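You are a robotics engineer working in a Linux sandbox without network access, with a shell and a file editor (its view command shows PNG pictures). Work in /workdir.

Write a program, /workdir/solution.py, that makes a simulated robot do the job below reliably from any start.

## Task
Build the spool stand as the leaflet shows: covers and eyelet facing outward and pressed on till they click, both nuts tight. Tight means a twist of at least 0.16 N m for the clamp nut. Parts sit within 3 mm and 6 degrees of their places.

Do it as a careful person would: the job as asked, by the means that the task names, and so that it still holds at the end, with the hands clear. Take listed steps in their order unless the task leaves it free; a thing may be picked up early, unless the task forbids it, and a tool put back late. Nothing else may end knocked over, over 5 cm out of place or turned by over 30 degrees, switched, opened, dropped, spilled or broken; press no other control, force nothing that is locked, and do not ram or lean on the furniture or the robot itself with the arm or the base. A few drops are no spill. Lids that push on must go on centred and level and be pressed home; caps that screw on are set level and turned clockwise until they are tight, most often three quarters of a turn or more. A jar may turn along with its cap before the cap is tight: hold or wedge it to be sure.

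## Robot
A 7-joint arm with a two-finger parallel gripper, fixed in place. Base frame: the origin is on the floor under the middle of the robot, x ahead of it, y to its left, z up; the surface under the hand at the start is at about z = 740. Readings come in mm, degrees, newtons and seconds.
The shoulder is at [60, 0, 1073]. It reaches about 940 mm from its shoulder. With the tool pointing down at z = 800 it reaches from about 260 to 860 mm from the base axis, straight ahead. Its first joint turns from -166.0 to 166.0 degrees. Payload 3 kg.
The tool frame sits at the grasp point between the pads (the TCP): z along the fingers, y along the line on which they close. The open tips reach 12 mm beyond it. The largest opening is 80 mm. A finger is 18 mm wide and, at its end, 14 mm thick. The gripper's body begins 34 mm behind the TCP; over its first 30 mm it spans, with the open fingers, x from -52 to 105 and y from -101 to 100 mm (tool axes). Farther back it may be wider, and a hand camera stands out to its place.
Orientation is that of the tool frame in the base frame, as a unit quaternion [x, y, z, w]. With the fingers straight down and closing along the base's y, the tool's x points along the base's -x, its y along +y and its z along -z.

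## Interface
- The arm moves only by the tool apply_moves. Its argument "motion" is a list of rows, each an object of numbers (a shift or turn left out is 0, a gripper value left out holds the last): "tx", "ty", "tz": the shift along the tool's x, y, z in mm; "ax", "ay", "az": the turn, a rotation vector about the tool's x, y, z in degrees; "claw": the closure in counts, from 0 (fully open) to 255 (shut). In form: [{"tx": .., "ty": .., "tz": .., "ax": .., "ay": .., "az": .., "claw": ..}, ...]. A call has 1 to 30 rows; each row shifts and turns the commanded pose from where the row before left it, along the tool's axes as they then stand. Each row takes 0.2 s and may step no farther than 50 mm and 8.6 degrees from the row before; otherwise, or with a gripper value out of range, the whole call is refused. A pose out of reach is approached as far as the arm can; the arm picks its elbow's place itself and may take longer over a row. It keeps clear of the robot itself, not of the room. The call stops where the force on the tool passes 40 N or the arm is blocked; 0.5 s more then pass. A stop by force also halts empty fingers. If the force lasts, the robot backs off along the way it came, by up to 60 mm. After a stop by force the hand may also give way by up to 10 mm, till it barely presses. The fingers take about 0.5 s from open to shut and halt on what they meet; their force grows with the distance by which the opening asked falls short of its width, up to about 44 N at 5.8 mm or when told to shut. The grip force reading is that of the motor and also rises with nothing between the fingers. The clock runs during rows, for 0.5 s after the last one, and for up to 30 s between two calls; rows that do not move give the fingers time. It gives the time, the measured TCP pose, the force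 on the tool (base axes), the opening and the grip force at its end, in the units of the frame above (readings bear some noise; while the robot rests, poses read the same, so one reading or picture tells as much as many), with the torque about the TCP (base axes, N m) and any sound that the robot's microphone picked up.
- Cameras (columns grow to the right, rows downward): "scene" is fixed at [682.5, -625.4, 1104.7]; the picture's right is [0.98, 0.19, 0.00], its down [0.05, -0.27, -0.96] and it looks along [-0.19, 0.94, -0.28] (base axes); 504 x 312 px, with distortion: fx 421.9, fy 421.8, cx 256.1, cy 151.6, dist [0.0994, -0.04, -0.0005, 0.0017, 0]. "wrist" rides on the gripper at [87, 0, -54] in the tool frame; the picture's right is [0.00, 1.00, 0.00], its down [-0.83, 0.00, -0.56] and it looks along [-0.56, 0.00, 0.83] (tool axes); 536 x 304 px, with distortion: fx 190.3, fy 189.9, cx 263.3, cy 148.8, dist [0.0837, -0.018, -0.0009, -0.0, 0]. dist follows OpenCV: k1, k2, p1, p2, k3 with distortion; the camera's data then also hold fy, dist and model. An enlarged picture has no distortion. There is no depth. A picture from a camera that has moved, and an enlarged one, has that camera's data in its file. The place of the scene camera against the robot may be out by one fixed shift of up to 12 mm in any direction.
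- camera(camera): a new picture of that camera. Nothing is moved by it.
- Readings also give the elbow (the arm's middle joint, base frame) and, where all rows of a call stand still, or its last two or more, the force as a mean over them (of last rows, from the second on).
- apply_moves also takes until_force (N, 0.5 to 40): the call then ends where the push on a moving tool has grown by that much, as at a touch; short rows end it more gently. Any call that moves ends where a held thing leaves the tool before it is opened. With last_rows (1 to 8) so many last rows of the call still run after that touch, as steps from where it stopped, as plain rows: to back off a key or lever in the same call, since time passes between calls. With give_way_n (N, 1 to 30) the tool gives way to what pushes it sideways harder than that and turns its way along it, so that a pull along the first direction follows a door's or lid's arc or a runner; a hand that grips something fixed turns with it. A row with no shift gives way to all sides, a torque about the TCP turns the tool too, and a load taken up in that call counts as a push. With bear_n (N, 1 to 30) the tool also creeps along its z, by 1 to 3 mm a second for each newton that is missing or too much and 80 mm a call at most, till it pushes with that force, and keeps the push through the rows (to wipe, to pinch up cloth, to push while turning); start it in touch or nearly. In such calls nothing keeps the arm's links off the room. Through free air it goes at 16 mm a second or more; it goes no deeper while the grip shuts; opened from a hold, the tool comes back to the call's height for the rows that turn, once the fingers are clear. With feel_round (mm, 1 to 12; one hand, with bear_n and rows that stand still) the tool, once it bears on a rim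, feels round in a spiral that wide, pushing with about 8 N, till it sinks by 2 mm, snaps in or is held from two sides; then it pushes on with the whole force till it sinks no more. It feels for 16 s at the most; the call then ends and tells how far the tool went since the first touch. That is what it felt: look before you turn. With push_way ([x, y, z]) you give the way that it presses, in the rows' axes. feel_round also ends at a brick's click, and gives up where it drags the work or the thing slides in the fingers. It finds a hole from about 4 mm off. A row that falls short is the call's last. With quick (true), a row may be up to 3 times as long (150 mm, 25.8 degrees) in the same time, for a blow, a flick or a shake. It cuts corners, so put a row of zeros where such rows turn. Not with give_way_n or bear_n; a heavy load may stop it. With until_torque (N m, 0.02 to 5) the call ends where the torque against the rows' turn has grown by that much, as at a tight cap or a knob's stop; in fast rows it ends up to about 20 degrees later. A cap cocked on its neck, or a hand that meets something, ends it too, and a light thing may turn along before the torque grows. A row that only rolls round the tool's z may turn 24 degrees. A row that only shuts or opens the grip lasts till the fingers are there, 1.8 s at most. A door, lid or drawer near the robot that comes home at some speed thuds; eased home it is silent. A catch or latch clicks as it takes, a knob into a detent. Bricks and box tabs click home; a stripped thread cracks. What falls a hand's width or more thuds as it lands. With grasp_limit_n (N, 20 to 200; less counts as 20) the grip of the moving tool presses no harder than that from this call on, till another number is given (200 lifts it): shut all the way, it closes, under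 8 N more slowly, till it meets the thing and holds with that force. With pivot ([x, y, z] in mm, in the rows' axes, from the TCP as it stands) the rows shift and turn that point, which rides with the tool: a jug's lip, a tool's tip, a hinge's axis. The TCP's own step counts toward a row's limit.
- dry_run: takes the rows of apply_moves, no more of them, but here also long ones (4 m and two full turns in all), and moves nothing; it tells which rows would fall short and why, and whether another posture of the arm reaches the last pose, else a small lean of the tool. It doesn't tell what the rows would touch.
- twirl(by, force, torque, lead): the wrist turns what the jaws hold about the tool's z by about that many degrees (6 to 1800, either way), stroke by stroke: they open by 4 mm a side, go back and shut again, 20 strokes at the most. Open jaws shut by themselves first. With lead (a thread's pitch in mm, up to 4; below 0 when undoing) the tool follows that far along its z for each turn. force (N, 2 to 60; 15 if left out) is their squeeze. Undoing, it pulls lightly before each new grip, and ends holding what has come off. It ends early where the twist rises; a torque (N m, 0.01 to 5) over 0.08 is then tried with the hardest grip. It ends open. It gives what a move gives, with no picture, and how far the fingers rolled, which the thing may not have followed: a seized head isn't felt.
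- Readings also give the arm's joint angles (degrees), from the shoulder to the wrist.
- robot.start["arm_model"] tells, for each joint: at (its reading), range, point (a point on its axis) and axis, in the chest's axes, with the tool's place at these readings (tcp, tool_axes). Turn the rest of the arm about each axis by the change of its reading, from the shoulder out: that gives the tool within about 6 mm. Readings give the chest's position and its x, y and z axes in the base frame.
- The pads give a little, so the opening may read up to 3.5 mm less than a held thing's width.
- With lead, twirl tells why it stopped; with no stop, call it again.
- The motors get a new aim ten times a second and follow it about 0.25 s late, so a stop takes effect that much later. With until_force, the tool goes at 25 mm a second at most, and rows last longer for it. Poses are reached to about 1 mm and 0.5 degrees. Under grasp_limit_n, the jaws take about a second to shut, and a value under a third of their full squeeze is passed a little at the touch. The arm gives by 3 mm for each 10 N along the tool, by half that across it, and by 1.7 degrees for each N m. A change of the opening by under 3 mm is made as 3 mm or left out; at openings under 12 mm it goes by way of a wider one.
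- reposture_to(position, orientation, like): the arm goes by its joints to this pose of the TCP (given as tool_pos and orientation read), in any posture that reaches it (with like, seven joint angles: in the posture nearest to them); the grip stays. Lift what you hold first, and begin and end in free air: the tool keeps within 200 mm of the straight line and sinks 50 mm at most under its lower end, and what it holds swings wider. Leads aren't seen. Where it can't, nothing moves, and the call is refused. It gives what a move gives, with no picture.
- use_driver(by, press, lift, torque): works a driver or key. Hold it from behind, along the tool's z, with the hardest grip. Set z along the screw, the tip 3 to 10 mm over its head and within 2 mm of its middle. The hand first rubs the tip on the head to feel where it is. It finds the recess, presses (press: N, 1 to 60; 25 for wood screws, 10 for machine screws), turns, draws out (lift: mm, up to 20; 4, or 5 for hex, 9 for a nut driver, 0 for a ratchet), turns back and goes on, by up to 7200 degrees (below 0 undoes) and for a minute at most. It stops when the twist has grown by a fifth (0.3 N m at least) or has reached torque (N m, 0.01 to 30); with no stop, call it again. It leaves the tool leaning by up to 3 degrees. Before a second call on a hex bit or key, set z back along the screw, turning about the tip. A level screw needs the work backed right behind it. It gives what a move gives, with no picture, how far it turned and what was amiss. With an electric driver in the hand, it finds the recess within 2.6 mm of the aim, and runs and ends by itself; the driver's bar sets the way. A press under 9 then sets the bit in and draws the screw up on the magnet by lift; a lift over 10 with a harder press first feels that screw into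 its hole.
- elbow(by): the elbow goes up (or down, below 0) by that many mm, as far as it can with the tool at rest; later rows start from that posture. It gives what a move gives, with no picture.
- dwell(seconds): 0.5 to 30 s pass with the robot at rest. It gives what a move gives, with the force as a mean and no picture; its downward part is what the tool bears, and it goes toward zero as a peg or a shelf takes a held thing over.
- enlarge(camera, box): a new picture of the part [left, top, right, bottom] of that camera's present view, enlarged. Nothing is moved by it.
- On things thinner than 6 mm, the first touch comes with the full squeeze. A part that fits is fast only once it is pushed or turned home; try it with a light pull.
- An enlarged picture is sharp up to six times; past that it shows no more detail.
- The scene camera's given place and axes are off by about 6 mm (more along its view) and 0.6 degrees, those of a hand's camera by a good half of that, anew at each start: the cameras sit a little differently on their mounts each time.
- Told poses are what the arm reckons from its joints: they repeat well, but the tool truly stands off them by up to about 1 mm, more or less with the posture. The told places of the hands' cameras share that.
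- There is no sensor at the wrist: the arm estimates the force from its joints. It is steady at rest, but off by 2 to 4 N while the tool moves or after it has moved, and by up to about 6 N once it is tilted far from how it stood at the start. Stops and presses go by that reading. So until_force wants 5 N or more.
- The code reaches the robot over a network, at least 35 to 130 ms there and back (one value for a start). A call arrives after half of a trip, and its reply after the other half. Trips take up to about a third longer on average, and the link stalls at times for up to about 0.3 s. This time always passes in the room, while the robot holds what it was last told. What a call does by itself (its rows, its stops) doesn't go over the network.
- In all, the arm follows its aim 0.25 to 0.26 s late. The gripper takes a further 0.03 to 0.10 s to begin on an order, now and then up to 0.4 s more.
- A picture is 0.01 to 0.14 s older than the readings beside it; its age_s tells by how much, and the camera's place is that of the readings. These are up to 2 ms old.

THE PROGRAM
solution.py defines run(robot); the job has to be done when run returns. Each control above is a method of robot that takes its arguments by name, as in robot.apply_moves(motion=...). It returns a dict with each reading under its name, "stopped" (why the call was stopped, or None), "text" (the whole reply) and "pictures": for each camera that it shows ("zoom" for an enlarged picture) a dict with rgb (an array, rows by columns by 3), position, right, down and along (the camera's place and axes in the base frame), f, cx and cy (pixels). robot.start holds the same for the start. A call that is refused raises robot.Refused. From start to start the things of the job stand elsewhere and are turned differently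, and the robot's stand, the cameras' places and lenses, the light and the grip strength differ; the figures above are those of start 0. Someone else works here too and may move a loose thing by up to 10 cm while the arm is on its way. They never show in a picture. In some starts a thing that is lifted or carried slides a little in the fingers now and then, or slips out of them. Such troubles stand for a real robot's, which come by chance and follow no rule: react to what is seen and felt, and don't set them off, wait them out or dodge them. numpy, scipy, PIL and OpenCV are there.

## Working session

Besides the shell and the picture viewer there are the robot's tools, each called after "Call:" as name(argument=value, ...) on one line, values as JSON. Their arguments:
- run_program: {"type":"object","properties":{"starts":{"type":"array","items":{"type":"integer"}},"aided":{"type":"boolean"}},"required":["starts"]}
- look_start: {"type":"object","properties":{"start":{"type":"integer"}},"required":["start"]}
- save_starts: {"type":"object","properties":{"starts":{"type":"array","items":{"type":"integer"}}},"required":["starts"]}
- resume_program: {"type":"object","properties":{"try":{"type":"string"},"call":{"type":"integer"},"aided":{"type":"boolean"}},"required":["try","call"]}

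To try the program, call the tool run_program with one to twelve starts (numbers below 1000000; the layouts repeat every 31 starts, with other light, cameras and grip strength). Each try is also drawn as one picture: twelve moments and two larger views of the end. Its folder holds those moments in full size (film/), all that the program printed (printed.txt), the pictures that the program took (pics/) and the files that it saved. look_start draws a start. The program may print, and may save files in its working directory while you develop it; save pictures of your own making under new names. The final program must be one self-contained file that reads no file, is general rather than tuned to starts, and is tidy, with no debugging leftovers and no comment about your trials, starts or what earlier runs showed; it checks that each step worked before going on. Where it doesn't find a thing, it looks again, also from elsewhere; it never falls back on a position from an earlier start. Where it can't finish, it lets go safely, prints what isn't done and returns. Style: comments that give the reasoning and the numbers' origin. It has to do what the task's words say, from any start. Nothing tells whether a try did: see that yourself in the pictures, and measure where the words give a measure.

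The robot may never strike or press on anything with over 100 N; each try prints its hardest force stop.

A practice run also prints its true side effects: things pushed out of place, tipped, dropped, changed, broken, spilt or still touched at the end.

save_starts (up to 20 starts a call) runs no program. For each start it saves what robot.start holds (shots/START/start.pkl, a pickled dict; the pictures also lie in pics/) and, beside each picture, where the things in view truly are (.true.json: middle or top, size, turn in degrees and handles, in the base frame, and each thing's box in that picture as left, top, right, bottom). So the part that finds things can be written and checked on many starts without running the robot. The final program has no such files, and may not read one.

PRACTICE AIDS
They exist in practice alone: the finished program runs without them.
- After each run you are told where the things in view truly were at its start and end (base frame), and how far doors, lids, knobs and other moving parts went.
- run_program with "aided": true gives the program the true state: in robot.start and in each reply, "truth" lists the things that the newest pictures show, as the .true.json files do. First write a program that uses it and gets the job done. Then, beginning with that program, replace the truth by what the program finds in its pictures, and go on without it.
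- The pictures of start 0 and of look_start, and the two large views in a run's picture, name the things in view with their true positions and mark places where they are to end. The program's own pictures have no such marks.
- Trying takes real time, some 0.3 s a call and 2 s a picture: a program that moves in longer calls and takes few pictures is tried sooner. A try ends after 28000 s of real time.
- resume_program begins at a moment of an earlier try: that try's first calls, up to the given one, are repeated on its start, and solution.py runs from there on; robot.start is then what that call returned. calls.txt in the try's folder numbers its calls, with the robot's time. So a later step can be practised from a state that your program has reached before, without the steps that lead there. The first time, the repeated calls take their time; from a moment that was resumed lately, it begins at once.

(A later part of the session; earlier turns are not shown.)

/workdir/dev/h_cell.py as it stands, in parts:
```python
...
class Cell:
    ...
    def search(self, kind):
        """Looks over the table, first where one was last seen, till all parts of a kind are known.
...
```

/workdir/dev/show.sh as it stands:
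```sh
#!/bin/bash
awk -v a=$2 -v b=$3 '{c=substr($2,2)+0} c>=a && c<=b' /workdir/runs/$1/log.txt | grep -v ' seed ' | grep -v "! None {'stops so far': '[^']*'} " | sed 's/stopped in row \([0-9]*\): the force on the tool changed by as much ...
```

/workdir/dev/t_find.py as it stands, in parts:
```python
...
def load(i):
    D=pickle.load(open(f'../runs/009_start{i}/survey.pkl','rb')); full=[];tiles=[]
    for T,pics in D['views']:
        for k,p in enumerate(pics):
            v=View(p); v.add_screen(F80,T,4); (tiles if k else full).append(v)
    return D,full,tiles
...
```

Call:
run_program(starts=[93,95,96,97,98,100,101,105,109,110,111,112], aided=true)

```text
start 93: the program ran to its end; ended at 121 s after 54 calls; force stops 0; side effects: none; picture: runs/041_start93/film.png
truly, at the start (base frame, mm): spool stand base middle [524.0, 289.0, 767.0], turned -55.0 degrees; roller rail middle [425.0, 604.0, 756.0], turned 61.0 degrees; roller bearing middle [363.0, 364.0, 755.0], turned -46.0 degrees; roller bearing middle [325.0, 404.0, 755.0], turned -46.0 degrees; roller rail middle [833.0, 216.0, 754.0], turned -130.0 degrees; roller bearing middle [598.0, 108.0, 755.0], turned -38.0 degrees; roller bearing middle [642.0, 74.0, 755.0], turned -38.0 degrees; clamp bar middle [631.0, 3.0, 758.0], turned -38.0 degrees; filament guide middle [251.0, 391.0, 753.0], turned 44.0 degrees; rail cover middle [351.0, 477.0, 760.0], turned -46.0 degrees; clamp nut middle [429.0, 408.0, 754.0], turned -157.0 degrees; rail cover middle [712.0, 108.0, 760.0], turned -38.0 degrees; clamp nut middle [770.0, 17.0, 754.0], turned 28.0 degrees; guide eyelet middle [283.0, 343.0, 756.0], turned 71.0 degrees; stand rail board middle [337.0, 463.0, 748.0],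 turned -46.0 degrees; teal t-shirt middle [176.0, 709.0, 784.0], its own corners (two of the hem, then the upper outer ends) [[248.0, 648.0, 743.0], [155.0, 703.0, 742.0], [324.0, 743.0, 752.0], [183.0, 618.0, 741.0]], the middle of its top edge [121.0, 810.0, 745.0], 12% lying open
truly, at the end (base frame, mm): spool stand base middle [524.0, 289.0, 767.0], turned -55.0 degrees; roller rail middle [425.0, 604.0, 756.0], turned 61.0 degrees; roller bearing middle [363.0, 364.0, 755.0], turned -46.0 degrees; roller bearing middle [325.0, 404.0, 755.0], turned -46.0 degrees; roller rail middle [833.0, 216.0, 754.0], turned -130.0 degrees; roller bearing middle [598.0, 108.0, 755.0], turned -38.0 degrees; roller bearing middle [642.0, 74.0, 755.0], turned -38.0 degrees; clamp bar middle [631.0, 3.0, 758.0], turned -38.0 degrees; filament guide middle [251.0, 391.0, 753.0], turned 44.0 degrees; rail cover middle [351.0, 477.0, 760.0], turned -46.0 degrees; clamp nut middle [429.0, 408.0, 754.0], turned -157.0 degrees; rail cover middle [712.0, 108.0, 760.0], turned -38.0 degrees; clamp nut middle [770.0, 17.0, 754.0], turned 28.0 degrees; guide eyelet middle [283.0, 343.0, 756.0], turned 71.0 degrees; stand rail board middle [337.0, 463.0, 748.0], turned -46.0 degrees; spool stand leaflet middle [720.0, 512.0, 873.0], turned -41.0 degrees
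failed Setback('the arm fell short') 0

start 95: the program ran to its end; ended at 2455 s after 1464 calls; force stops 0; side effects: none; picture: runs/041_start95/film.png
truly, at the start (base frame, mm): spool stand base middle [548.0, 478.0, 767.0], turned -39.0 degrees; roller rail middle [425.0, 712.0, 757.0], turned 129.0 degrees; roller bearing middle [394.0, 544.0, 755.0], turned -46.0 degrees; roller bearing middle [356.0, 584.0, 755.0], turned -46.0 degrees; roller rail middle [846.0, 352.0, 757.0], turned -71.0 degrees; roller bearing middle [645.0, 330.0, 755.0], turned -58.0 degrees; roller bearing middle [673.0, 283.0, 755.0], turned -58.0 degrees; clamp bar middle [639.0, 221.0, 758.0], turned -58.0 degrees; filament guide middle [264.0, 575.0, 753.0], turned 161.0 degrees; rail cover middle [383.0, 657.0, 760.0], turned -46.0 degrees; clamp nut middle [374.0, 783.0, 754.0], turned -118.0 degrees; rail cover middle [752.0, 291.0, 760.0], turned -58.0 degrees; clamp nut middle [797.0, 185.0, 754.0], turned -140.0 degrees; guide eyelet middle [328.0, 605.0, 756.0], turned 39.0 degrees
truly, at the end (base frame, mm): spool stand base middle [547.0, 478.0, 767.0], turned -39.0 degrees; roller rail middle [571.0, 458.0, 772.0], turned 51.0 degrees; roller bearing middle [546.0, 425.0, 782.0], turned 51.0 degrees; roller bearing middle [496.0, 467.0, 782.0], turned 140.0 degrees; roller rail middle [523.0, 498.0, 772.0], turned -129.0 degrees; roller bearing middle [599.0, 490.0, 782.0], turned -127.0 degrees; roller bearing middle [549.0, 531.0, 782.0], turned 140.0 degrees; clamp bar middle [547.0, 478.0, 778.0], turned 141.0 degrees; filament guide middle [495.0, 415.0, 777.0], turned -39.0 degrees; rail cover middle [517.0, 504.0, 778.0], turned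 -129.0 degrees; clamp nut middle [495.0, 521.0, 789.0], turned -157.0 degrees; rail cover middle [578.0, 453.0, 778.0], turned 51.0 degrees; clamp nut middle [600.0, 435.0, 789.0], turned 152.0 degrees; guide eyelet middle [491.0, 410.0, 793.0], turned 141.0 degrees; stand rail board middle [368.0, 643.0, 748.0], turned -46.0 degrees; stand clamp board middle [735.0, 280.0, 748.0], turned -58.0 degrees
done

start 96: the program ran to its end; ended at 2217 s after 1350 calls; force stops 0; side effects: none; picture: runs/041_start96/film.png
truly, at the start (base frame, mm): spool stand base middle [539.0, 340.0, 767.0], turned 131.0 degrees; roller rail middle [471.0, 696.0, 749.0], turned -126.0 degrees; roller bearing middle [374.0, 450.0, 755.0], turned -35.0 degrees; roller bearing middle [329.0, 481.0, 755.0], turned -35.0 degrees; roller rail middle [837.0, 242.0, 754.0], turned 75.0 degrees; roller bearing middle [597.0, 155.0, 755.0], turned -45.0 degrees; roller bearing middle [636.0, 116.0, 755.0], turned -45.0 degrees; clamp bar middle [616.0, 47.0, 758.0], turned -45.0 degrees; filament guide middle [277.0, 425.0, 753.0], turned -80.0 degrees; rail cover middle [341.0, 559.0, 760.0], turned -35.0 degrees; clamp nut middle [309.0, 523.0, 754.0], turned -77.0 degrees; rail cover middle [710.0, 141.0, 760.0], turned -45.0 degrees; clamp nut middle [736.0, 46.0, 754.0], turned -7.0 degrees; guide eyelet middle [409.0, 504.0, 756.0], turned 100.0 degrees; stand clamp board middle [696.0, 126.0, 748.0], turned -45.0 degrees
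truly, at the end (base frame, mm): spool stand base middle [538.0, 340.0, 767.0], turned 131.0 degrees; roller rail middle [558.0, 317.0, 772.0], turned 41.0 degrees; roller bearing middle [485.0, 337.0, 782.0], turned -140.0 degrees; roller bearing middle [527.0, 288.0, 782.0], turned -137.0 degrees; roller rail middle [518.0, 364.0, 772.0], turned -139.0 degrees; roller bearing middle [548.0, 393.0, 782.0], turned -49.0 degrees; roller bearing middle [591.0, 343.0, 782.0], turned -137.0 degrees; clamp bar middle [538.0, 340.0, 778.0], turned -49.0 degrees; filament guide middle [600.0, 394.0, 777.0], turned 131.0 degrees; rail cover middle [512.0, 371.0, 778.0], turned -139.0 degrees; clamp nut middle [493.0, 391.0, 789.0], turned -69.0 degrees; rail cover middle [564.0, 310.0, 778.0], turned 41.0 degrees; clamp nut middle [582.0, 289.0, 789.0], turned 122.0 degrees; guide eyelet middle [604.0, 398.0, 793.0], turned -49.0 degrees; spool stand leaflet middle [741.0, 559.0, 873.0], turned -49.0 degrees; stand clamp board middle [696.0, 127.0, 748.0], turned -45.0 degrees
done

start 97: the program ran to its end; ended at 3245 s after 2247 calls; force stops 0; side effects: none; picture: runs/041_start97/film.png
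truly, at the start (base frame, mm): spool stand base middle [562.0, 380.0, 767.0], turned -36.0 degrees; roller rail middle [447.0, 661.0, 757.0], turned 117.0 degrees; roller bearing middle [396.0, 464.0, 755.0], turned -48.0 degrees; roller bearing middle [359.0, 505.0, 755.0], turned -48.0 degrees; roller rail middle [897.0, 301.0, 756.0], turned -101.0 degrees; roller bearing middle [691.0, 215.0, 755.0], turned -47.0 degrees; roller bearing middle [729.0, 175.0, 755.0], turned -47.0 degrees; clamp bar middle [708.0, 107.0, 758.0], turned -47.0 degrees; filament guide middle [229.0, 514.0, 753.0], turned 122.0 degrees; rail cover middle [387.0, 578.0, 760.0], turned -48.0 degrees; clamp nut middle [303.0, 535.0, 754.0], turned -142.0 degrees; rail cover middle [804.0, 198.0, 760.0], turned -47.0 degrees; clamp nut middle [737.0, 128.0, 754.0], turned -147.0 degrees; guide eyelet middle [456.0, 516.0, 756.0], turned 2.0 degrees
truly, at the end (base frame, mm): spool stand base middle [561.0, 380.0, 767.0], turned -36.0 degrees; roller rail middle [586.0, 361.0, 772.0], turned 54.0 degrees; roller bearing middle [562.0, 327.0, 782.0], turned -126.0 degrees; roller bearing middle [510.0, 366.0, 782.0], turned 144.0 degrees; roller rail middle [536.0, 399.0, 772.0], turned -126.0 degrees; roller bearing middle [612.0, 394.0, 782.0], turned 56.0 degrees; roller bearing middle [560.0, 433.0, 782.0], turned 143.0 degrees; clamp bar middle [562.0, 380.0, 778.0], turned 143.0 degrees; filament guide middle [513.0, 314.0, 777.0], turned -37.0 degrees; rail cover middle [529.0, 404.0, 778.0], turned -126.0 degrees; clamp nut middle [506.0, 420.0, 789.0], turned -131.0 degrees; rail cover middle [593.0, 356.0, 778.0], turned 54.0 degrees; clamp nut middle [616.0, 340.0, 789.0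], turned 133.0 degrees; guide eyelet middle [509.0, 309.0, 793.0], turned 143.0 degrees; stand rail board middle [372.0, 566.0, 748.0], turned -48.0 degrees; stand clamp board middle [790.0, 184.0, 748.0], turned -47.0 degrees
done

start 98: the program ran to its end; ended at 2141 s after 1289 calls; force stops 0; side effects: none; picture: runs/041_start98/film.png
truly, at the start (base frame, mm): spool stand base middle [569.0, 380.0, 767.0], turned -43.0 degrees; roller rail middle [477.0, 725.0, 754.0], turned -88.0 degrees; roller bearing middle [373.0, 483.0, 755.0], turned -53.0 degrees; roller bearing middle [340.0, 526.0, 755.0], turned -53.0 degrees; roller rail middle [850.0, 269.0, 757.0], turned 161.0 degrees; roller bearing middle [659.0, 241.0, 755.0], turned -48.0 degrees; roller bearing middle [696.0, 201.0, 755.0], turned -48.0 degrees; clamp bar middle [674.0, 133.0, 758.0], turned -48.0 degrees; filament guide middle [252.0, 481.0, 753.0], turned -147.0 degrees; rail cover middle [374.0, 597.0, 760.0], turned -53.0 degrees; clamp nut middle [426.0, 524.0, 754.0], turned -156.0 degrees; rail cover middle [771.0, 222.0, 760.0], turned -48.0 degrees; clamp nut middle [814.0, 111.0, 754.0], turned 120.0 degrees; guide eyelet middle [313.0, 486.0, 756.0], turned 24.0 degrees; stand rail board middle [358.0, 584.0, 748.0], turned -53.0 degrees
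truly, at the end (base frame, mm): spool stand base middle [566.0, 380.0, 767.0], turned -43.0 degrees; roller rail middle [543.0, 402.0, 772.0], turned -133.0 degrees; roller bearing middle [514.0, 372.0, 782.0], turned 48.0 degrees; roller bearing middle [571.0, 433.0, 782.0], turned 48.0 degrees; roller rail middle [589.0, 359.0, 772.0], turned 47.0 degrees; roller bearing middle [617.0, 390.0, 782.0], turned -43.0 degrees; roller bearing middle [561.0, 327.0, 782.0], turned -42.0 degrees; clamp bar middle [566.0, 381.0, 778.0], turned 137.0 degrees; filament guide middle [510.0, 320.0, 777.0], turned -43.0 degrees; rail cover middle [537.0, 408.0, 778.0], turned -133.0 degrees; clamp nut middle [616.0, 334.0, 789.0], turned -113.0 degrees; rail cover middle [595.0, 353.0, 778.0], turned 47.0 degrees; clamp nut middle [516.0, 427.0, 789.0], turned -78.0 degrees; guide eyelet middle [506.0, 316.0, 793.0], turned 137.0 degrees; stand clamp board middle [755.0, 208.0, 748.0], turned -47.0 degrees; stand rail board middle [358.0, 584.0, 748.0], turned -53.0 degrees
done

start 100: the program ran to its end; ended at 2440 s after 1969 calls; force stops 0; side effects: stand cover0 on the floor; picture: runs/041_start100/film.png
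truly, at the start (base frame, mm): spool stand base middle [503.0, 353.0, 767.0], turned -38.0 degrees; roller rail middle [412.0, 671.0, 757.0], turned -45.0 degrees; roller bearing middle [372.0, 449.0, 755.0], turned -44.0 degrees; roller bearing middle [333.0, 487.0, 755.0], turned -44.0 degrees; roller rail middle [808.0, 282.0, 755.0], turned 48.0 degrees; roller bearing middle [596.0, 156.0, 755.0], turned -36.0 degrees; roller bearing middle [640.0, 124.0, 755.0], turned -36.0 degrees; clamp bar middle [632.0, 53.0, 758.0], turned -36.0 degrees; filament guide middle [222.0, 470.0, 753.0], turned 54.0 degrees; rail cover middle [357.0, 562.0, 760.0], turned -44.0 degrees; clamp nut middle [287.0, 533.0, 754.0], turned -44.0 degrees; rail cover middle [710.0, 161.0, 760.0], turned -36.0 degrees; clamp nut middle [642.0, 225.0, 754.0], turned 133.0 degrees; guide eyelet middle [322.0, 439.0, 756.0], turned 48.0 degrees; stand clamp board middle [698.0, 144.0, 748.0], turned -36.0 degrees
truly, at the end (base frame, mm): spool stand base middle [503.0, 353.0, 767.0], turned -38.0 degrees; roller rail middle [479.0, 373.0, 772.0], turned -128.0 degrees; roller bearing middle [555.0, 366.0, 781.0], turned 48.0 degrees; roller bearing middle [453.0, 340.0, 781.0], turned 56.0 degrees; roller rail middle [528.0, 334.0, 772.0], turned 52.0 degrees; roller bearing middle [503.0, 300.0, 781.0], turned 141.0 degrees; clamp bar middle [632.0, 53.0, 758.0], turned -36.0 degrees; filament guide middle [222.0, 470.0, 753.0], turned 54.0 degrees; rail cover middle [388.0, -39.0, 4.0], turned 70.0 degrees; clamp nut middle [286.0, 533.0, 754.0], turned -44.0 degrees; rail cover middle [535.0, 328.0, 778.0], turned 52.0 degrees; clamp nut middle [642.0, 225.0, 754.0], turned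 133.0 degrees; guide eyelet middle [322.0, 439.0, 756.0], turned 48.0 degrees; stand clamp board middle [698.0, 144.0, 748.0], turned -36.0 degrees
failed Setback('no cover in sight') 7

start 101: the program ran to its end; ended at 1562 s after 1130 calls; force stops 0; side effects: none; picture: runs/041_start101/film.png
truly, at the start (base frame, mm): spool stand base middle [475.0, 293.0, 767.0], turned 127.0 degrees; roller rail middle [392.0, 644.0, 754.0], turned 85.0 degrees; roller bearing middle [306.0, 401.0, 755.0], turned -49.0 degrees; roller bearing middle [270.0, 442.0, 755.0], turned -49.0 degrees; roller rail middle [727.0, 184.0, 757.0], turned -43.0 degrees; roller bearing middle [560.0, 137.0, 755.0], turned -43.0 degrees; roller bearing middle [601.0, 100.0, 755.0], turned -43.0 degrees; clamp bar middle [584.0, 31.0, 758.0], turned -43.0 degrees; filament guide middle [199.0, 442.0, 753.0], turned 178.0 degrees; rail cover middle [301.0, 515.0, 760.0], turned -49.0 degrees; clamp nut middle [245.0, 476.0, 754.0], turned 175.0 degrees; rail cover middle [674.0, 127.0, 760.0], turned -43.0 degrees; clamp nut middle [722.0, 23.0, 754.0], turned -120.0 degrees; guide eyelet middle [219.0, 375.0, 756.0], turned 5.0 degrees; stand rail board middle [285.0, 502.0, 748.0], turned -49.0 degrees
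truly, at the end (base frame, mm): spool stand base middle [474.0, 293.0, 767.0], turned 127.0 degrees; roller rail middle [493.0, 267.0, 772.0], turned 36.0 degrees; roller bearing middle [421.0, 294.0, 781.0], turned -147.0 degrees; roller bearing middle [460.0, 242.0, 781.0], turned -139.0 degrees; roller rail middle [456.0, 318.0, 772.0], turned -143.0 degrees; roller bearing middle [489.0, 344.0, 781.0], turned 127.0 degrees; roller bearing middle [527.0, 292.0, 781.0], turned -144.0 degrees; clamp bar middle [584.0, 31.0, 758.0], turned -43.0 degrees; filament guide middle [199.0, 442.0, 753.0], turned 178.0 degrees; rail cover middle [450.0, 325.0, 778.0], turned -143.0 degrees; clamp nut middle [245.0, 476.0, 754.0], turned 175.0 degrees; rail cover middle [485.0, 304.0, 758.0], turned 38.0 degrees; clamp nut middle [722.0, 23.0, 754.0], turned -120.0 degrees; guide eyelet middle [219.0, 375.0, 756.0], turned 5.0 degrees; stand clamp board middle [661.0, 113.0, 748.0], turned -43.0 degrees; spool stand leaflet middle [713.0, 550.0, 873.0], turned -51.0 degrees
failed Setback('no way to take the cover') 7

start 105: the program ran to its end; ended at 2199 s after 1323 calls; force stops 0; side effects: none; picture: runs/041_start105/film.png
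truly, at the start (base frame, mm): spool stand base middle [573.0, 331.0, 767.0], turned -41.0 degrees; roller rail middle [463.0, 638.0, 749.0], turned -54.0 degrees; roller bearing middle [372.0, 387.0, 755.0], turned -51.0 degrees; roller bearing middle [338.0, 430.0, 755.0], turned -51.0 degrees; roller rail middle [810.0, 185.0, 757.0], turned -39.0 degrees; roller bearing middle [648.0, 126.0, 755.0], turned -39.0 degrees; roller bearing middle [691.0, 92.0, 755.0], turned -39.0 degrees; clamp bar middle [680.0, 22.0, 758.0], turned -39.0 degrees; filament guide middle [278.0, 378.0, 753.0], turned 124.0 degrees; rail cover middle [371.0, 501.0, 760.0], turned -51.0 degrees; clamp nut middle [287.0, 467.0, 754.0], turned 50.0 degrees; rail cover middle [762.0, 125.0, 760.0], turned -39.0 degrees; clamp nut middle [806.0, 47.0, 754.0], turned -41.0 degrees; guide eyelet middle [428.0, 428.0, 756.0], turned 52.0 degrees; stand rail board middle [355.0, 489.0, 748.0], turned -51.0 degrees
truly, at the end (base frame, mm): spool stand base middle [572.0, 331.0, 767.0], turned -40.0 degrees; roller rail middle [549.0, 351.0, 772.0], turned -130.0 degrees; roller bearing middle [570.0, 278.0, 782.0], turned -130.0 degrees; roller bearing middle [520.0, 320.0, 782.0], turned 139.0 degrees; roller rail middle [596.0, 310.0, 772.0], turned 50.0 degrees; roller bearing middle [624.0, 342.0, 782.0], turned -130.0 degrees; roller bearing middle [575.0, 384.0, 782.0], turned 50.0 degrees; clamp bar middle [573.0, 330.0, 778.0], turned 140.0 degrees; filament guide middle [519.0, 268.0, 777.0], turned -40.0 degrees; rail cover middle [542.0, 357.0, 778.0], turned -130.0 degrees; clamp nut middle [520.0, 375.0, 789.0], turned 54.0 degrees; rail cover middle [603.0, 305.0, 778.0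], turned 50.0 degrees; clamp nut middle [624.0, 287.0, 789.0], turned -52.0 degrees; guide eyelet middle [515.0, 264.0, 793.0], turned 140.0 degrees; stand rail board middle [355.0, 489.0, 748.0], turned -51.0 degrees; stand clamp board middle [750.0, 110.0, 748.0], turned -38.0 degrees
done

start 109: the program ran to its end; ended at 2342 s after 1429 calls; force stops 0; side effects: none; picture: runs/041_start109/film.png
truly, at the start (base frame, mm): spool stand base middle [435.0, 471.0, 767.0], turned 53.0 degrees; roller rail middle [267.0, 691.0, 757.0], turned 113.0 degrees; roller bearing middle [218.0, 508.0, 755.0], turned -45.0 degrees; roller bearing middle [179.0, 547.0, 755.0], turned -45.0 degrees; roller rail middle [660.0, 295.0, 757.0], turned -45.0 degrees; roller bearing middle [493.0, 255.0, 755.0], turned -45.0 degrees; roller bearing middle [532.0, 216.0, 755.0], turned -45.0 degrees; clamp bar middle [513.0, 147.0, 758.0], turned -45.0 degrees; filament guide middle [83.0, 540.0, 753.0], turned 11.0 degrees; rail cover middle [204.0, 621.0, 760.0], turned -45.0 degrees; clamp nut middle [268.0, 538.0, 754.0], turned 136.0 degrees; rail cover middle [606.0, 241.0, 760.0], turned -45.0 degrees; clamp nut middle [730.0, 224.0, 754.0], turned 172.0 degrees; guide eyelet middle [179.0, 742.0, 756.0], turned 24.0 degrees; stand clamp board middle [592.0, 227.0, 748.0], turned -45.0 degrees
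truly, at the end (base frame, mm): spool stand base middle [435.0, 471.0, 767.0], turned 52.0 degrees; roller rail middle [454.0, 496.0, 772.0], turned 142.0 degrees; roller bearing middle [422.0, 522.0, 782.0], turned 52.0 degrees; roller bearing middle [382.0, 471.0, 782.0], turned -40.0 degrees; roller rail middle [416.0, 446.0, 772.0], turned -38.0 degrees; roller bearing middle [489.0, 471.0, 782.0], turned 144.0 degrees; roller bearing middle [449.0, 419.0, 782.0], turned 144.0 degrees; clamp bar middle [436.0, 471.0, 778.0], turned 53.0 degrees; filament guide middle [501.0, 421.0, 777.0], turned 52.0 degrees; rail cover middle [460.0, 503.0, 778.0], turned 142.0 degrees; clamp nut middle [477.0, 525.0, 789.0], turned 66.0 degrees; rail cover middle [411.0, 439.0, 778.0], turned -38.0 degrees; clamp nut middle [394.0, 417.0, 789.0], turned -34.0 degrees; guide eyelet middle [505.0, 417.0, 793.0], turned -128.0 degrees; stand clamp board middle [592.0, 227.0, 748.0], turned -45.0 degrees; spool stand leaflet middle [573.0, 691.0, 873.0], turned -49.0 degrees
done

start 110: the program ran to its end; ended at 2297 s after 1353 calls; force stops 0; side effects: none; picture: runs/041_start110/film.png
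truly, at the start (base frame, mm): spool stand base middle [547.0, 373.0, 767.0], turned -35.0 degrees; roller rail middle [421.0, 664.0, 757.0], turned 146.0 degrees; roller bearing middle [383.0, 465.0, 755.0], turned -45.0 degrees; roller bearing middle [344.0, 504.0, 755.0], turned -45.0 degrees; roller rail middle [835.0, 263.0, 757.0], turned -144.0 degrees; roller bearing middle [638.0, 231.0, 755.0], turned -47.0 degrees; roller bearing middle [676.0, 191.0, 755.0], turned -47.0 degrees; clamp bar middle [654.0, 123.0, 758.0], turned -47.0 degrees; filament guide middle [306.0, 473.0, 753.0], turned 41.0 degrees; rail cover middle [369.0, 579.0, 760.0], turned -45.0 degrees; clamp nut middle [434.0, 512.0, 754.0], turned -3.0 degrees; rail cover middle [751.0, 213.0, 760.0], turned -47.0 degrees; clamp nut middle [560.0, 190.0, 754.0], turned -146.0 degrees; guide eyelet middle [501.0, 527.0, 756.0], turned 16.0 degrees; stand clamp board middle [736.0, 199.0, 748.0], turned -47.0 degrees
truly, at the end (base frame, mm): spool stand base middle [546.0, 374.0, 767.0], turned -35.0 degrees; roller rail middle [520.0, 392.0, 772.0], turned -125.0 degrees; roller bearing middle [495.0, 358.0, 782.0], turned 55.0 degrees; roller bearing middle [544.0, 426.0, 782.0], turned 145.0 degrees; roller rail middle [571.0, 356.0, 772.0], turned 55.0 degrees; roller bearing middle [597.0, 389.0, 782.0], turned -36.0 degrees; roller bearing middle [548.0, 321.0, 782.0], turned -35.0 degrees; clamp bar middle [546.0, 374.0, 778.0], turned -35.0 degrees; filament guide middle [498.0, 307.0, 777.0], turned -35.0 degrees; rail cover middle [513.0, 397.0, 778.0], turned -125.0 degrees; clamp nut middle [490.0, 413.0, 789.0], turned 121.0 degrees; rail cover middle [579.0, 351.0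, 778.0], turned 55.0 degrees; clamp nut middle [601.0, 334.0, 789.0], turned 10.0 degrees; guide eyelet middle [495.0, 302.0, 793.0], turned 145.0 degrees; stand clamp board middle [736.0, 199.0, 748.0], turned -47.0 degrees; stand rail board middle [355.0, 564.0, 748.0], turned -45.0 degrees
done

start 111: the program ran to its end; ended at 2106 s after 1318 calls; force stops 0; side effects: none; picture: runs/041_start111/film.png
truly, at the start (base frame, mm): spool stand base middle [526.0, 421.0, 767.0], turned 122.0 degrees; roller rail middle [391.0, 704.0, 756.0], turned -94.0 degrees; roller bearing middle [324.0, 472.0, 755.0], turned -45.0 degrees; roller bearing middle [285.0, 511.0, 755.0], turned -45.0 degrees; roller rail middle [764.0, 247.0, 757.0], turned 163.0 degrees; roller bearing middle [567.0, 210.0, 755.0], turned -51.0 degrees; roller bearing middle [602.0, 167.0, 755.0], turned -51.0 degrees; clamp bar middle [576.0, 101.0, 758.0], turned -51.0 degrees; filament guide middle [240.0, 565.0, 753.0], turned 31.0 degrees; rail cover middle [310.0, 586.0, 760.0], turned -45.0 degrees; clamp nut middle [389.0, 525.0, 754.0], turned 71.0 degrees; rail cover middle [678.0, 184.0, 760.0], turned -51.0 degrees; clamp nut middle [606.0, 239.0, 754.0], turned 45.0 degrees; guide eyelet middle [300.0, 450.0, 756.0], turned -155.0 degrees; stand rail board middle [296.0, 571.0, 748.0], turned -45.0 degrees; teal t-shirt middle [141.0, 815.0, 784.0], its own corners (two of the hem, then the upper outer ends) [[213.0, 754.0, 743.0], [120.0, 809.0, 742.0], [289.0, 849.0, 752.0], [147.0, 724.0, 741.0]], the middle of its top edge [85.0, 916.0, 745.0], 12% lying open
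truly, at the end (base frame, mm): spool stand base middle [524.0, 421.0, 767.0], turned 122.0 degrees; roller rail middle [508.0, 448.0, 772.0], turned -148.0 degrees; roller bearing middle [472.0, 427.0, 782.0], turned -148.0 degrees; roller bearing middle [506.0, 371.0, 782.0], turned 30.0 degrees; roller rail middle [541.0, 395.0, 772.0], turned 32.0 degrees; roller bearing middle [543.0, 471.0, 782.0], turned -146.0 degrees; roller bearing middle [577.0, 416.0, 782.0], turned -146.0 degrees; clamp bar middle [525.0, 421.0, 778.0], turned 122.0 degrees; filament guide middle [594.0, 465.0, 777.0], turned 121.0 degrees; rail cover middle [503.0, 455.0, 778.0], turned -148.0 degrees; clamp nut middle [488.0, 479.0, 789.0], turned 83.0 degrees; rail cover middle [545.0, 387.0, 778.0], turned 32.0 degrees; clamp nut middle [560.0, 364.0, 789.0], turned -34.0 degrees; guide eyelet middle [599.0, 468.0, 793.0], turned -59.0 degrees; spool stand leaflet middle [709.0, 607.0, 873.0], turned -45.0 degrees; stand clamp board middle [662.0, 171.0, 748.0], turned -51.0 degrees
done

start 112: the program ran to its end; ended at 2048 s after 1267 calls; force stops 0; side effects: none; picture: runs/041_start112/film.png
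truly, at the start (base frame, mm): spool stand base middle [637.0, 464.0, 767.0], turned 45.0 degrees; roller rail middle [445.0, 697.0, 757.0], turned 82.0 degrees; roller bearing middle [419.0, 505.0, 755.0], turned -35.0 degrees; roller bearing middle [374.0, 537.0, 755.0], turned -35.0 degrees; roller rail middle [878.0, 286.0, 757.0], turned 85.0 degrees; roller bearing middle [687.0, 263.0, 755.0], turned -51.0 degrees; roller bearing middle [722.0, 220.0, 755.0], turned -51.0 degrees; clamp bar middle [696.0, 154.0, 758.0], turned -51.0 degrees; filament guide middle [304.0, 511.0, 753.0], turned 55.0 degrees; rail cover middle [386.0, 615.0, 760.0], turned -35.0 degrees; clamp nut middle [321.0, 575.0, 754.0], turned -35.0 degrees; rail cover middle [798.0, 238.0, 760.0], turned -51.0 degrees; clamp nut middle [812.0, 104.0, 754.0], turned 124.0 degrees; guide eyelet middle [343.0, 464.0, 756.0], turned 30.0 degrees; stand clamp board middle [783.0, 225.0, 748.0], turned -51.0 degrees
truly, at the end (base frame, mm): spool stand base middle [610.0, 442.0, 767.0], turned 44.0 degrees; roller rail middle [632.0, 464.0, 772.0], turned 134.0 degrees; roller bearing middle [604.0, 495.0, 782.0], turned 134.0 degrees; roller bearing middle [557.0, 449.0, 782.0], turned -136.0 degrees; roller rail middle [588.0, 420.0, 772.0], turned -45.0 degrees; roller bearing middle [662.0, 435.0, 782.0], turned 45.0 degrees; roller bearing middle [616.0, 389.0, 782.0], turned -45.0 degrees; clamp bar middle [610.0, 443.0, 778.0], turned 44.0 degrees; filament guide middle [667.0, 384.0, 777.0], turned 45.0 degrees; rail cover middle [582.0, 414.0, 778.0], turned -45.0 degrees; clamp nut middle [659.0, 490.0, 789.0], turned -19.0 degrees; rail cover middle [638.0, 470.0, 778.0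], turned 134.0 degrees; clamp nut middle [561.0, 395.0, 789.0], turned 166.0 degrees; guide eyelet middle [672.0, 380.0, 793.0], turned -135.0 degrees; stand clamp board middle [783.0, 225.0, 748.0], turned -51.0 degrees; spool stand leaflet middle [814.0, 642.0, 873.0], turned -51.0 degrees
done
```

```bash
cd /workdir/dev; cut -c1-220 ../runs/041_start93/log.txt | head -40; echo; head -70 ../runs/041_start93/calls.txt | cut -c1-150; for s in 95 96 97 98 100 101 105 109 110 111 112; do echo "== $s"; grep SETBACK ../runs/041_start$s/log.txt | sed 's/; the commanded.*//' | cut -c1-90 | head -14; done
```

```text
11 #6 board [334 459 740] 0.82
11 #6 board [695 92 740] 0.71
11 #6 base 11.81481173277021 [519 288 740] 0.55
11 #6 leaflet [657 441 740] 0.86
32 #16 rough [(0.8) (0.81) (0.74) (0.74) (0.76)] [1.5 2.2 1.8 523.1 289.4]
32 #16 mount [2.54 0.64 1.56] [-0.47 -0.29 0.06] base [523.2 289.2 740] -54.9 [(0.78) (0.79) (0.68) (0.73) (0.69)]
32 #16 leaflet [659 443 740] 0.8
40 #17 ! None {'out of reach approached as far as the arm can': 'row 17 (row 17: joint 1 at its end (1 is at the shoulder); short by 8.0 mm and 4.0 degrees)'} [-1.0 0.7 -0.5]
41 #18 ! None {'out of reach approached as far as the arm can': 'row 1'} [0.1 0.9 -0.3]
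41 #18 SETBACK the arm fell short
52 #24 board [334 459 740] 0.82
52 #24 board [695 92 740] 0.69
52 #24 base 11.81481173277021 [520 288 740] 0.53
52 #24 leaflet [658 441 740] 0.87
72 #34 rough [(0.81) (0.8) (0.75) (0.74) (0.77)] [1.5 2.1 1.8 523.2 289.5]
72 #34 mount [2.44 0.66 1.64] [-0.44 -0.29 0.11] base [523.4 289.2 740] -54.9 [(0.77) (0.76) (0.7) (0.74) (0.74)]
72 #34 leaflet [659 443 740] 0.79
80 #35 ! None {'out of reach approached as far as the arm can': 'row 17 (row 17: joint 1 at its end (1 is at the shoulder); short by 8.0 mm and 4.0 degrees)'} [-2.7 0.3 -0.6]
81 #36 ! None {'out of reach approached as far as the arm can': 'row 1'} [-2.0 -0.2 -0.9]
81 #36 SETBACK the arm fell short
91 #42 board [334 459 740] 0.83
91 #42 board [695 92 740] 0.72
91 #42 base 11.81481173277021 [520 288 740] 0.53
91 #42 leaflet [658 441 740] 0.86
112 #52 rough [(0.82) (0.81) (0.76) (0.73) (0.76)] [1.4 2.3 1.9 523.1 289.5]
112 #52 mount [2.25 0.94 1.72] [-0.4 -0.26 0.11] base [523.3 289.3 740] -54.9 [(0.79) (0.78) (0.74) (0.73) (0.74)]
112 #52 leaflet [659 443 740] 0.8
120 #53 ! None {'out of reach approached as far as the arm can': 'row 17 (row 17: joint 1 at its end (1 is at the shoulder); short by 9.0 mm and 4.0 degrees)'} [-1.4 1.1 -0.3]
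121 #54 ! None {'out of reach approached as far as the arm can': 'row 1'} [-1.4 1.0 -1.0]
121 #54 SETBACK the arm fell short
121 #54 Traceback (most recent call last): File "solution.py" line 2467 in run c.build() ~~~~~~~^^ File "solution.py" line 2103 in build self.survey() ~~~~~~~~~~~^^ File "solution.py" line 1551 in survey fresh = self.gla

1 5.5 s apply_moves
2 5.5 s enlarge
3 8.3 s apply_moves
4 8.5 s enlarge
5 11.3 s apply_moves
6 11.4 s enlarge
7 19.6 s apply_moves
8 19.6 s enlarge
9 23.1 s apply_moves
10 23.1 s enlarge
11 26.6 s apply_moves
12 26.7 s enlarge
13 30.1 s apply_moves
14 30.2 s enlarge
15 32.5 s apply_moves
16 32.5 s enlarge
17 40.2 s apply_moves
18 41.1 s elbow
19 45.6 s apply_moves
20 45.6 s enlarge
21 48.6 s apply_moves
22 48.7 s enlarge
23 51.5 s apply_moves
24 51.6 s enlarge
25 59.4 s apply_moves
26 59.4 s enlarge
27 62.9 s apply_moves
28 63.0 s enlarge
29 66.4 s apply_moves
30 66.5 s enlarge
31 69.9 s apply_moves
32 70.0 s enlarge
33 72.2 s apply_moves
34 72.3 s enlarge
35 80.2 s apply_moves
36 81.1 s elbow
37 85.5 s apply_moves
38 85.6 s enlarge
39 88.4 s apply_moves
40 88.5 s enlarge
41 91.3 s apply_moves
42 91.4 s enlarge
43 99.3 s apply_moves
44 99.4 s enlarge
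45 102.8 s apply_moves
46 102.9 s enlarge
47 106.3 s apply_moves
48 106.4 s enlarge
49 109.9 s apply_moves
50 110.0 s enlarge
51 112.2 s apply_moves
52 112.3 s enlarge
53 120.0 s apply_moves
54 120.9 s elbow
== 95
1274 #841 SETBACK the bar didn't go in
== 96
1096 #759 SETBACK the bar has slid in the fingers
== 97
158 #78 SETBACK stopped in row 2: the held thing left the tool
1152 #774 SETBACK stopped in row 11: the held thing left the tool
1284 #920 SETBACK no cover in sight
1427 #1076 SETBACK no cover in sight
1581 #1230 SETBACK no cover in sight
1739 #1386 SETBACK no cover in sight
== 98
== 100
1015 #660 SETBACK stopped in row 18: the held thing left the tool
1210 #808 SETBACK no cover in sight
1356 #951 SETBACK no cover in sight
1499 #1093 SETBACK no cover in sight
1655 #1242 SETBACK no cover in sight
1805 #1383 SETBACK no cover in sight
1940 #1527 SETBACK no cover in sight
2101 #1670 SETBACK no cover in sight
2252 #1818 SETBACK no cover in sight
2425 #1969 SETBACK no cover in sight
== 101
293 #168 SETBACK stopped in row 2: the held thing left the tool
358 #208 SETBACK stopped in row 2: the held thing left the tool
642 #399 SETBACK the bearing has slid in the fingers
1121 #730 SETBACK stopped in row 21: the held thing left the tool
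1297 #880 SETBACK stopped in row 2: the force on the tool changed by as much as was asked
1326 #896 SETBACK no way to take the cover
1362 #934 SETBACK no way to take the cover
1398 #969 SETBACK no way to take the cover
1432 #1003 SETBACK no way to take the cover
1455 #1031 SETBACK no way to take the cover
1492 #1064 SETBACK no way to take the cover
1516 #1092 SETBACK no way to take the cover
1555 #1130 SETBACK no way to take the cover
== 105
== 109
932 #646 SETBACK stopped in row 3: the force on the tool changed by as much as was asked
1034 #714 SETBACK stopped in row 10: the held thing left the tool
2246 #1352 SETBACK stopped in row 9: the held thing left the tool
== 110
== 111
== 112
```

```bash
cd /workdir/runs; python3 - <<'E'
import glob,re,numpy as np
for d in sorted(glob.glob('041_start*')+glob.glob('036_start*')):
    J=[]
    for l in open(d+'/log.txt'):
        if ' grip ' in l or ' before ' in l or ' put ' in l:
            m=re.findall(r'\[([^\]]*)\]',l)[-1].split()
            if len(m)==7: J.append([float(x) for x in m])
    if J:
        J=np.array(J); print(d,len(J),'q1',J[:,0].min(),J[:,0].max(),'q2',J[:,1].min(),J[:,1].max(),'q3',J[:,2].min(),J[:,2].max(),'q5',J[:,4].min(),J[:,4].max(), 'first',J[0])
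E
grep -l "joint 1 at its end\|fell short" */log.txt | tr '\n' ' '; ls 041_start93 041_start93/pics 2>/dev/null| head -30; python3 -c "
import pickle;s=pickle.load(open('/workdir/shots/0/start.pkl','rb'));print(s['arm_model'])"
```

```text
036_start0 52 q1 -61.0 60.2 q2 23.6 76.3 q3 -4.8 58.7 q5 -79.2 41.8 first [  4.9  63.2  14.3  68.9 -10.9  40.7 -31.8]
036_start1 70 q1 -72.6 72.7 q2 19.9 84.9 q3 -34.1 72.0 q5 -87.7 50.6 first [   1.9   57.2   12.7   76.9  -14.5   47.2 -149.7]
036_start12 59 q1 -26.9 79.4 q2 23.7 70.7 q3 -49.9 43.8 q5 -47.4 77.0 first [  12.8   56.5    4.1   79.1  -25.3   38.4 -107.5]
036_start15 59 q1 -28.9 87.8 q2 27.0 80.6 q3 -44.3 56.5 q5 -92.8 66.5 first [ 44.9  55.9  14.9  80.1 -17.5  46.   72.2]
036_start17 58 q1 -39.5 88.9 q2 24.2 73.5 q3 -21.7 54.9 q5 -82.0 47.3 first [ 25.1  63.   -8.9  69.6  20.   34.1 -28.8]
036_start18 50 q1 -54.5 69.2 q2 39.2 77.2 q3 1.6 59.6 q5 -74.3 37.5 first [ 49.6  63.4  21.3  70.5 -16.9  41.7 -15.4]
036_start19 56 q1 -49.9 83.5 q2 36.9 86.7 q3 -9.2 63.2 q5 -84.0 17.5 first [ 22.1  81.   -9.2  44.3 -69.2  15.9 -88.3]
036_start2 64 q1 -50.1 83.5 q2 35.7 85.8 q3 3.5 67.8 q5 -80.6 38.1 first [  47.9   67.3   21.8   67.7  -57.4   31.5 -120.4]
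036_start3 52 q1 -61.2 96.2 q2 31.2 75.0 q3 -26.3 61.7 q5 -95.6 65.3 first [ 1.7 71.8 14.9 56.5 34.7 45.2 87.4]
036_start4 61 q1 -54.9 76.9 q2 32.2 84.5 q3 -10.7 65.2 q5 -99.4 41.1 first [  41.7   64.1   25.6   71.7  -46.2   41.  -122.5]
036_start8 53 q1 -36.7 104.8 q2 23.8 85.1 q3 -65.4 52.6 q5 -56.3 95.7 first [ 64.5  56.1   1.   79.5 -32.3  46.1 -87.1]
036_start9 53 q1 -54.2 87.9 q2 28.4 82.6 q3 -23.4 64.6 q5 -76.9 48.7 first [48.2 47.1  4.3 95.4 19.5 38.5 77.7]
041_start100 33 q1 -53.6 119.5 q2 30.3 78.0 q3 -57.9 59.7 q5 -55.3 99.3 first [ 55.9  74.9 -46.6  70.4  24.2  44.7  63. ]
041_start101 35 q1 -0.7 98.8 q2 23.3 80.3 q3 -57.7 31.1 q5 -58.2 83.1 first [ 26.   54.3 -12.3  80.3   3.2  59.  -31.5]
041_start105 54 q1 -38.8 59.5 q2 23.9 68.6 q3 -16.6 48.1 q5 -55.7 57.9 first [  12.1   56.7    5.2   78.7  -27.1   38.6 -106.3]
041_start109 54 q1 -29.4 69.9 q2 26.0 72.4 q3 -17.6 47.1 q5 -49.3 46.6 first [ 54.5  56.6  23.8  84.3 -49.3  40.7 -98.8]
041_start110 56 q1 -47.4 69.5 q2 28.1 75.6 q3 2.7 59.5 q5 -82.4 27.4 first [ 10.   63.6  12.   69.2  -9.4  33.9 -14.8]
041_start111 50 q1 -47.0 69.9 q2 29.7 73.3 q3 -11.7 53.6 q5 -70.1 43.0 first [ 57.7  61.4   9.6  70.7  -0.9  40.9 -23. ]
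041_start112 50 q1 -50.6 81.1 q2 36.8 84.9 q3 -3.3 66.0 q5 -104.6 4.0 first [ 65.3  73.5   8.4  53.6 -73.3  64.  -62.6]
041_start95 61 q1 -47.8 84.5 q2 31.9 84.0 q3 7.8 66.2 q5 -77.0 38.5 first [  43.1   70.    30.7   65.9  -63.7   36.8 -121. ]
041_start96 52 q1 -45.2 66.0 q2 27.9 72.2 q3 -19.5 48.3 q5 -83.4 45.2 first [ 18.9  61.3  -2.5  74.4 -30.5  29.3  56.7]
041_start97 64 q1 -49.9 77.0 q2 32.6 86.3 q3 -3.7 67.8 q5 -94.6 34.5 first [  38.    66.9   32.5   69.8  -53.8   45.1 -120. ]
041_start98 52 q1 -55.5 100.7 q2 25.6 84.5 q3 -19.0 66.9 q5 -93.3 54.6 first [12.6 75.9  5.2 48.4 47.9 42.1 88.7]
036_start1/log.txt 036_start15/log.txt 038_start32/log.txt 041_start93/log.txt 041_start93:
calls.txt
film
film.png
log.txt
pics
printed.txt
solution.py
truth.txt

041_start93/pics:
000_scene.json
000_scene.png
000_wrist.json
000_wrist.png
003_zoom.json
003_zoom.png
005_zoom.json
005_zoom.png
008_zoom.json
008_zoom.png
011_zoom.json
011_zoom.png
013_zoom.json
013_zoom.png
016_zoom.json
016_zoom.png
018_zoom.json
018_zoom.png
021_zoom.json
{'at': [15.57, -16.93, 0.91, 145.28, 0.5, 51.58, 16.19], 'range': [[-164.0, 164.0], [-99.0, 99.0], [-164.0, 164.0], [6.0, 174.0], [-164.0, 164.0], [-33.0, 179.0], [-209.0, 119.0]], 'point': [[60.0, 0.0, 0.0], [60.0, 0.0, 0.0], [-28.7, -24.7, 302.3], [47.0, -2.3, 326.3], [385.2, 96.7, 152.8], [385.2, 96.7, 152.8], [469.8, 121.4, 45.9]], 'axis': [[0.0, 0.0, 1.0], [-0.2684, 0.9633, 0.0], [-0.2806, -0.0782, 0.9566], [-0.283, 0.9591, -0.0046], [0.753, 0.2192, -0.6204], [-0.2778, 0.9606, 0.0022], [0.0006, 0.0025, -1.0]], 'slides': [False, False, False, False, False, False, False], 'tcp': [469.8, 121.6, -54.1], 'tool_axes': [[-1.0, 0.001, -0.0006], [0.001, 1.0, 0.0025], [0.0006, 0.0025, -1.0]]}
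```

```bash
cd /workdir/dev; ./show.sh 041_start100 610 680 170; echo; ./show.sh 041_start101 690 900 170 | head -60
```

```text
#615 left 1.39 5.5 felt 2.7 seen 3.3 gap 1.8
#622 eased [2 2.1] [-0.8 -1.2 -0.9]
#628 base 0.66 [-0.07 -0.38 0.08] [-0.06 -0.03 -0.1] 740.22
#628 host 0.79 [0.02 -0.03 -0.29] [2.2 0 -0.3]
#631 squeeze 25.5 25.5 0.0 [-2.2 -1.1 -3.2] 0
#632 squeeze 22.0 21.5 0.1 [-2.1 -1.1 -3.3] 0
#633 squeeze 18.5 19.7 4.1 [-1.9 -1 -3.2] 0
#634 ! None {'heard': 'snap'} [-2.9 -0.4 -2.5]
#634 squeeze 0 18.3 36.7 [-2.9 -0.4 -2.5] 1
#640 base 0.63 [0.5 0.68 -0.16] [0.19 0.11 0.08] 740.06
#640 host 0.86 [-0.39 0.29 0.35] [2.1 0.2 -0.3]
#641 confirm cover 0.83 [-0.1 0.1 0.1] [-0.9 0 0.1]
#642 STEP 7 cover 1435
#644 base 0.69 [0.55 -0.06 0.55] [-0.16 -0.39 0.11] 740.61
#644 host 0.71 [0.16 -0.03 -0.22] [2.3 0.2 0]
#645 confirm bearing 0.93 [0 -0.3 0.3] [0.2 -0.1 0]
#646 confirm bearing 0.86 [-0.1 -0.3 0.4] [0.2 0.1 0]
#646 plan cover 10.1 w 48.4 tcp [32.8 26.5 11.5] z [0 -0.5 -0.87] cam -0.5 to ([569 122 748] [0 1 0])
#650 locate cover 5 0.91 [-0.7 -0.8 0] [356.6 562.4 759.8] [0 0 1]
#657 grip -1.1 36.5 [0.16 -0.11 -0.05] [-0.2 -0.1 -0.1] [-1.5 0 0] [22.4 78 59.7 68.1 -48.6 92.7 -146.7]
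#660 ! stopped in row 18: the held thing left the tool; the commanded pose is now the measured one [-0.6 -0.9 -2.4]
#660 SETBACK stopped in row 18: the held thing left the tool; the commanded pose is now the measured one
#661 ! None {'heard': 'thud'} [-1.0 -1.0 -1.8]
#661 STEP 7 cover 1479
#664 base 0.66 [-0.03 0.17 0.02] [-0.03 0.04 0.01] 740.63
#664 host 0.72 [0.08 -0.1 -0.03] [2.1 0.2 -0.1]
#665 confirm bearing 0.92 [-0.1 -0.3 0.3] [0.3 -0.2 0]
#666 confirm bearing 0.74 [-0.1 -0.3 0.4] [0.1 -0.1 0]

#693 eased [3.7 2.7] [-1.1 0.5 -1.5]
#699 base 0.6 [-1.05 -0.59 0.48] [0.05 0.17 0.17] 740.31
#699 host 0.85 [-0.23 -0.21 -0.37] [2.6 0 -0.1]
#702 squeeze 25.5 25.6 0.1 [0.5 1.3 -0.1] 0
#703 squeeze 22.0 21.6 0.0 [0.3 1.3 0] 0
#704 squeeze 18.5 19.8 4.6 [1.5 -0.1 0.3] 0
#705 ! None {'heard': 'snap'} [2.3 -1.2 0.0]
#705 squeeze 0 18.4 37.1 [2.3 -1.2 0] 1
#711 base 0.85 [1.38 0.55 -0.43] [-0.15 -0.24 -0.14] 739.87
#711 host 0.95 [0.46 0.02 -0.06] [2.5 0.1 0]
#712 confirm cover 0.89 [-0.1 -0.1 0.2] [-0.4 -0.1 0.2]
#713 STEP 7 cover 1520
#715 base 0.81 [-0.89 0.61 0.44] [0.26 0.3 -0.03] 740.32
#715 host 0.82 [0.15 -0.04 0.1] [1.8 0 0.1]
#716 confirm bearing 0.94 [-0.1 -0.3 0.2] [0.6 -0.2 0]
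#717 confirm bearing 0.89 [-0.1 -0.3 0.3] [0.6 0.2 0]
#717 plan cover 11.7 w 48.4 tcp [-32.8 25.5 11] z [0 -0.74 -0.67] cam 0.74 to ([388 516 748] [0 1 0])
#720 locate cover 5 0.88 [-0.5 0.2 0] [675.1 128.9 759.8] [0 0 1]
#727 grip -0.9 36.5 [-0.01 -0.75 0.17] [0.1 -0.4 0] [-1.5 -1.4 0.3] [47.7 80.3 -51.4 56.3 25.6 101.1 -41]
#730 ! stopped in row 21: the held thing left the tool; the commanded pose is now the measured one [0.4 -0.1 -1.3]
#730 SETBACK stopped in row 21: the held thing left the tool; the commanded pose is now the measured one
#730 STEP 7 cover 1576
#871 plan cover 29.4 w 48.4 tcp [32.8 21 15] z [0 0.26 -0.97] cam -0.1 to ([662 222 748] [0 0 1])
#874 locate cover 5 0.62 [-2 0.8 -0.5] [484.5 306.5 757.4] [-0.02 -0.3 0.95]
#880 SETBACK FORCE row 2
#889 STEP 7 cover 1887
#891 base 0.74 [0.29 -0.12 -0.19] [-0.04 -0.15 0.06] 740.12
#891 host 0.83 [-0.01 -0.18 -0.04] [1.9 -0.1 0]
#892 confirm bearing 0.96 [0 -0.2 0.3] [0.6 -0.3 0]
#893 confirm bearing 0.94 [-0.1 -0.3 0.4] [0.5 0 0]
#893 plan cover 26.6 w 48.4 tcp [32.8 21 15] z [0 0.26 -0.97] cam 0.05 to ([662 222 748] [0 0 1])
#896 toppled? 0.53 0.85 [0 0 -1]
#896 locate cover 5 0.85 [1.2 9.6 2.3] [485.7 316.1 759.8] [0 0 -1]
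#896 SETBACK no way to take the cover
#897 STEP 7 cover 1916
#900 base 0.71 [0.08 0.12 0.3] [-0.01 0.13 -0.05] 740.42
#900 host 0.86 [-0.11 0.23 0.21] [2 0 0]
```

```bash
cd /workdir/runs; python3 - <<'E'
import glob,re,collections,numpy as np
N=collections.Counter(); D=collections.Counter(); out=[]
for d in sorted(glob.glob('041_start*')+glob.glob('036_start*')+glob.glob('035_start*')):
    plan=None; tg=None
    for l in open(d+'/log.txt'):
        w=l.split()
        if ' plan ' in l and len(w)>3: plan=l
        if ' grip ' in l and plan:
            p=plan.split(); kind=p[3]; fin='to None' in plan; key=(kind,'final' if fin else 'regrasp'); N[key]+=1; tg=float(w[0]); grip=l; cg=int(w[1][1:])
        if 'SETBACK' in l and ('left the tool' in l or 'has slipped' in l):
            D[key]+=1; m=re.search(r'row (\d+)',l)
            out.append(f"{d} {key} dt {float(w[0])-tg:.0f} dcall {int(w[1][1:])-cg} row {m[1] if m else '-'} {' '.join(plan.split()[5:17])} grip {' '.join(grip.split()[3:5])}")
for k in sorted(N): print(k,N[k],D[k])
print('\n'.join(sorted(out,key=lambda s:s.split()[1])))
E
```

```text
Traceback (most recent call last):
  File "<stdin>", line 5, in <module>
FileNotFoundError: [Errno 2] No such file or directory: '035_start19/log.txt'
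```

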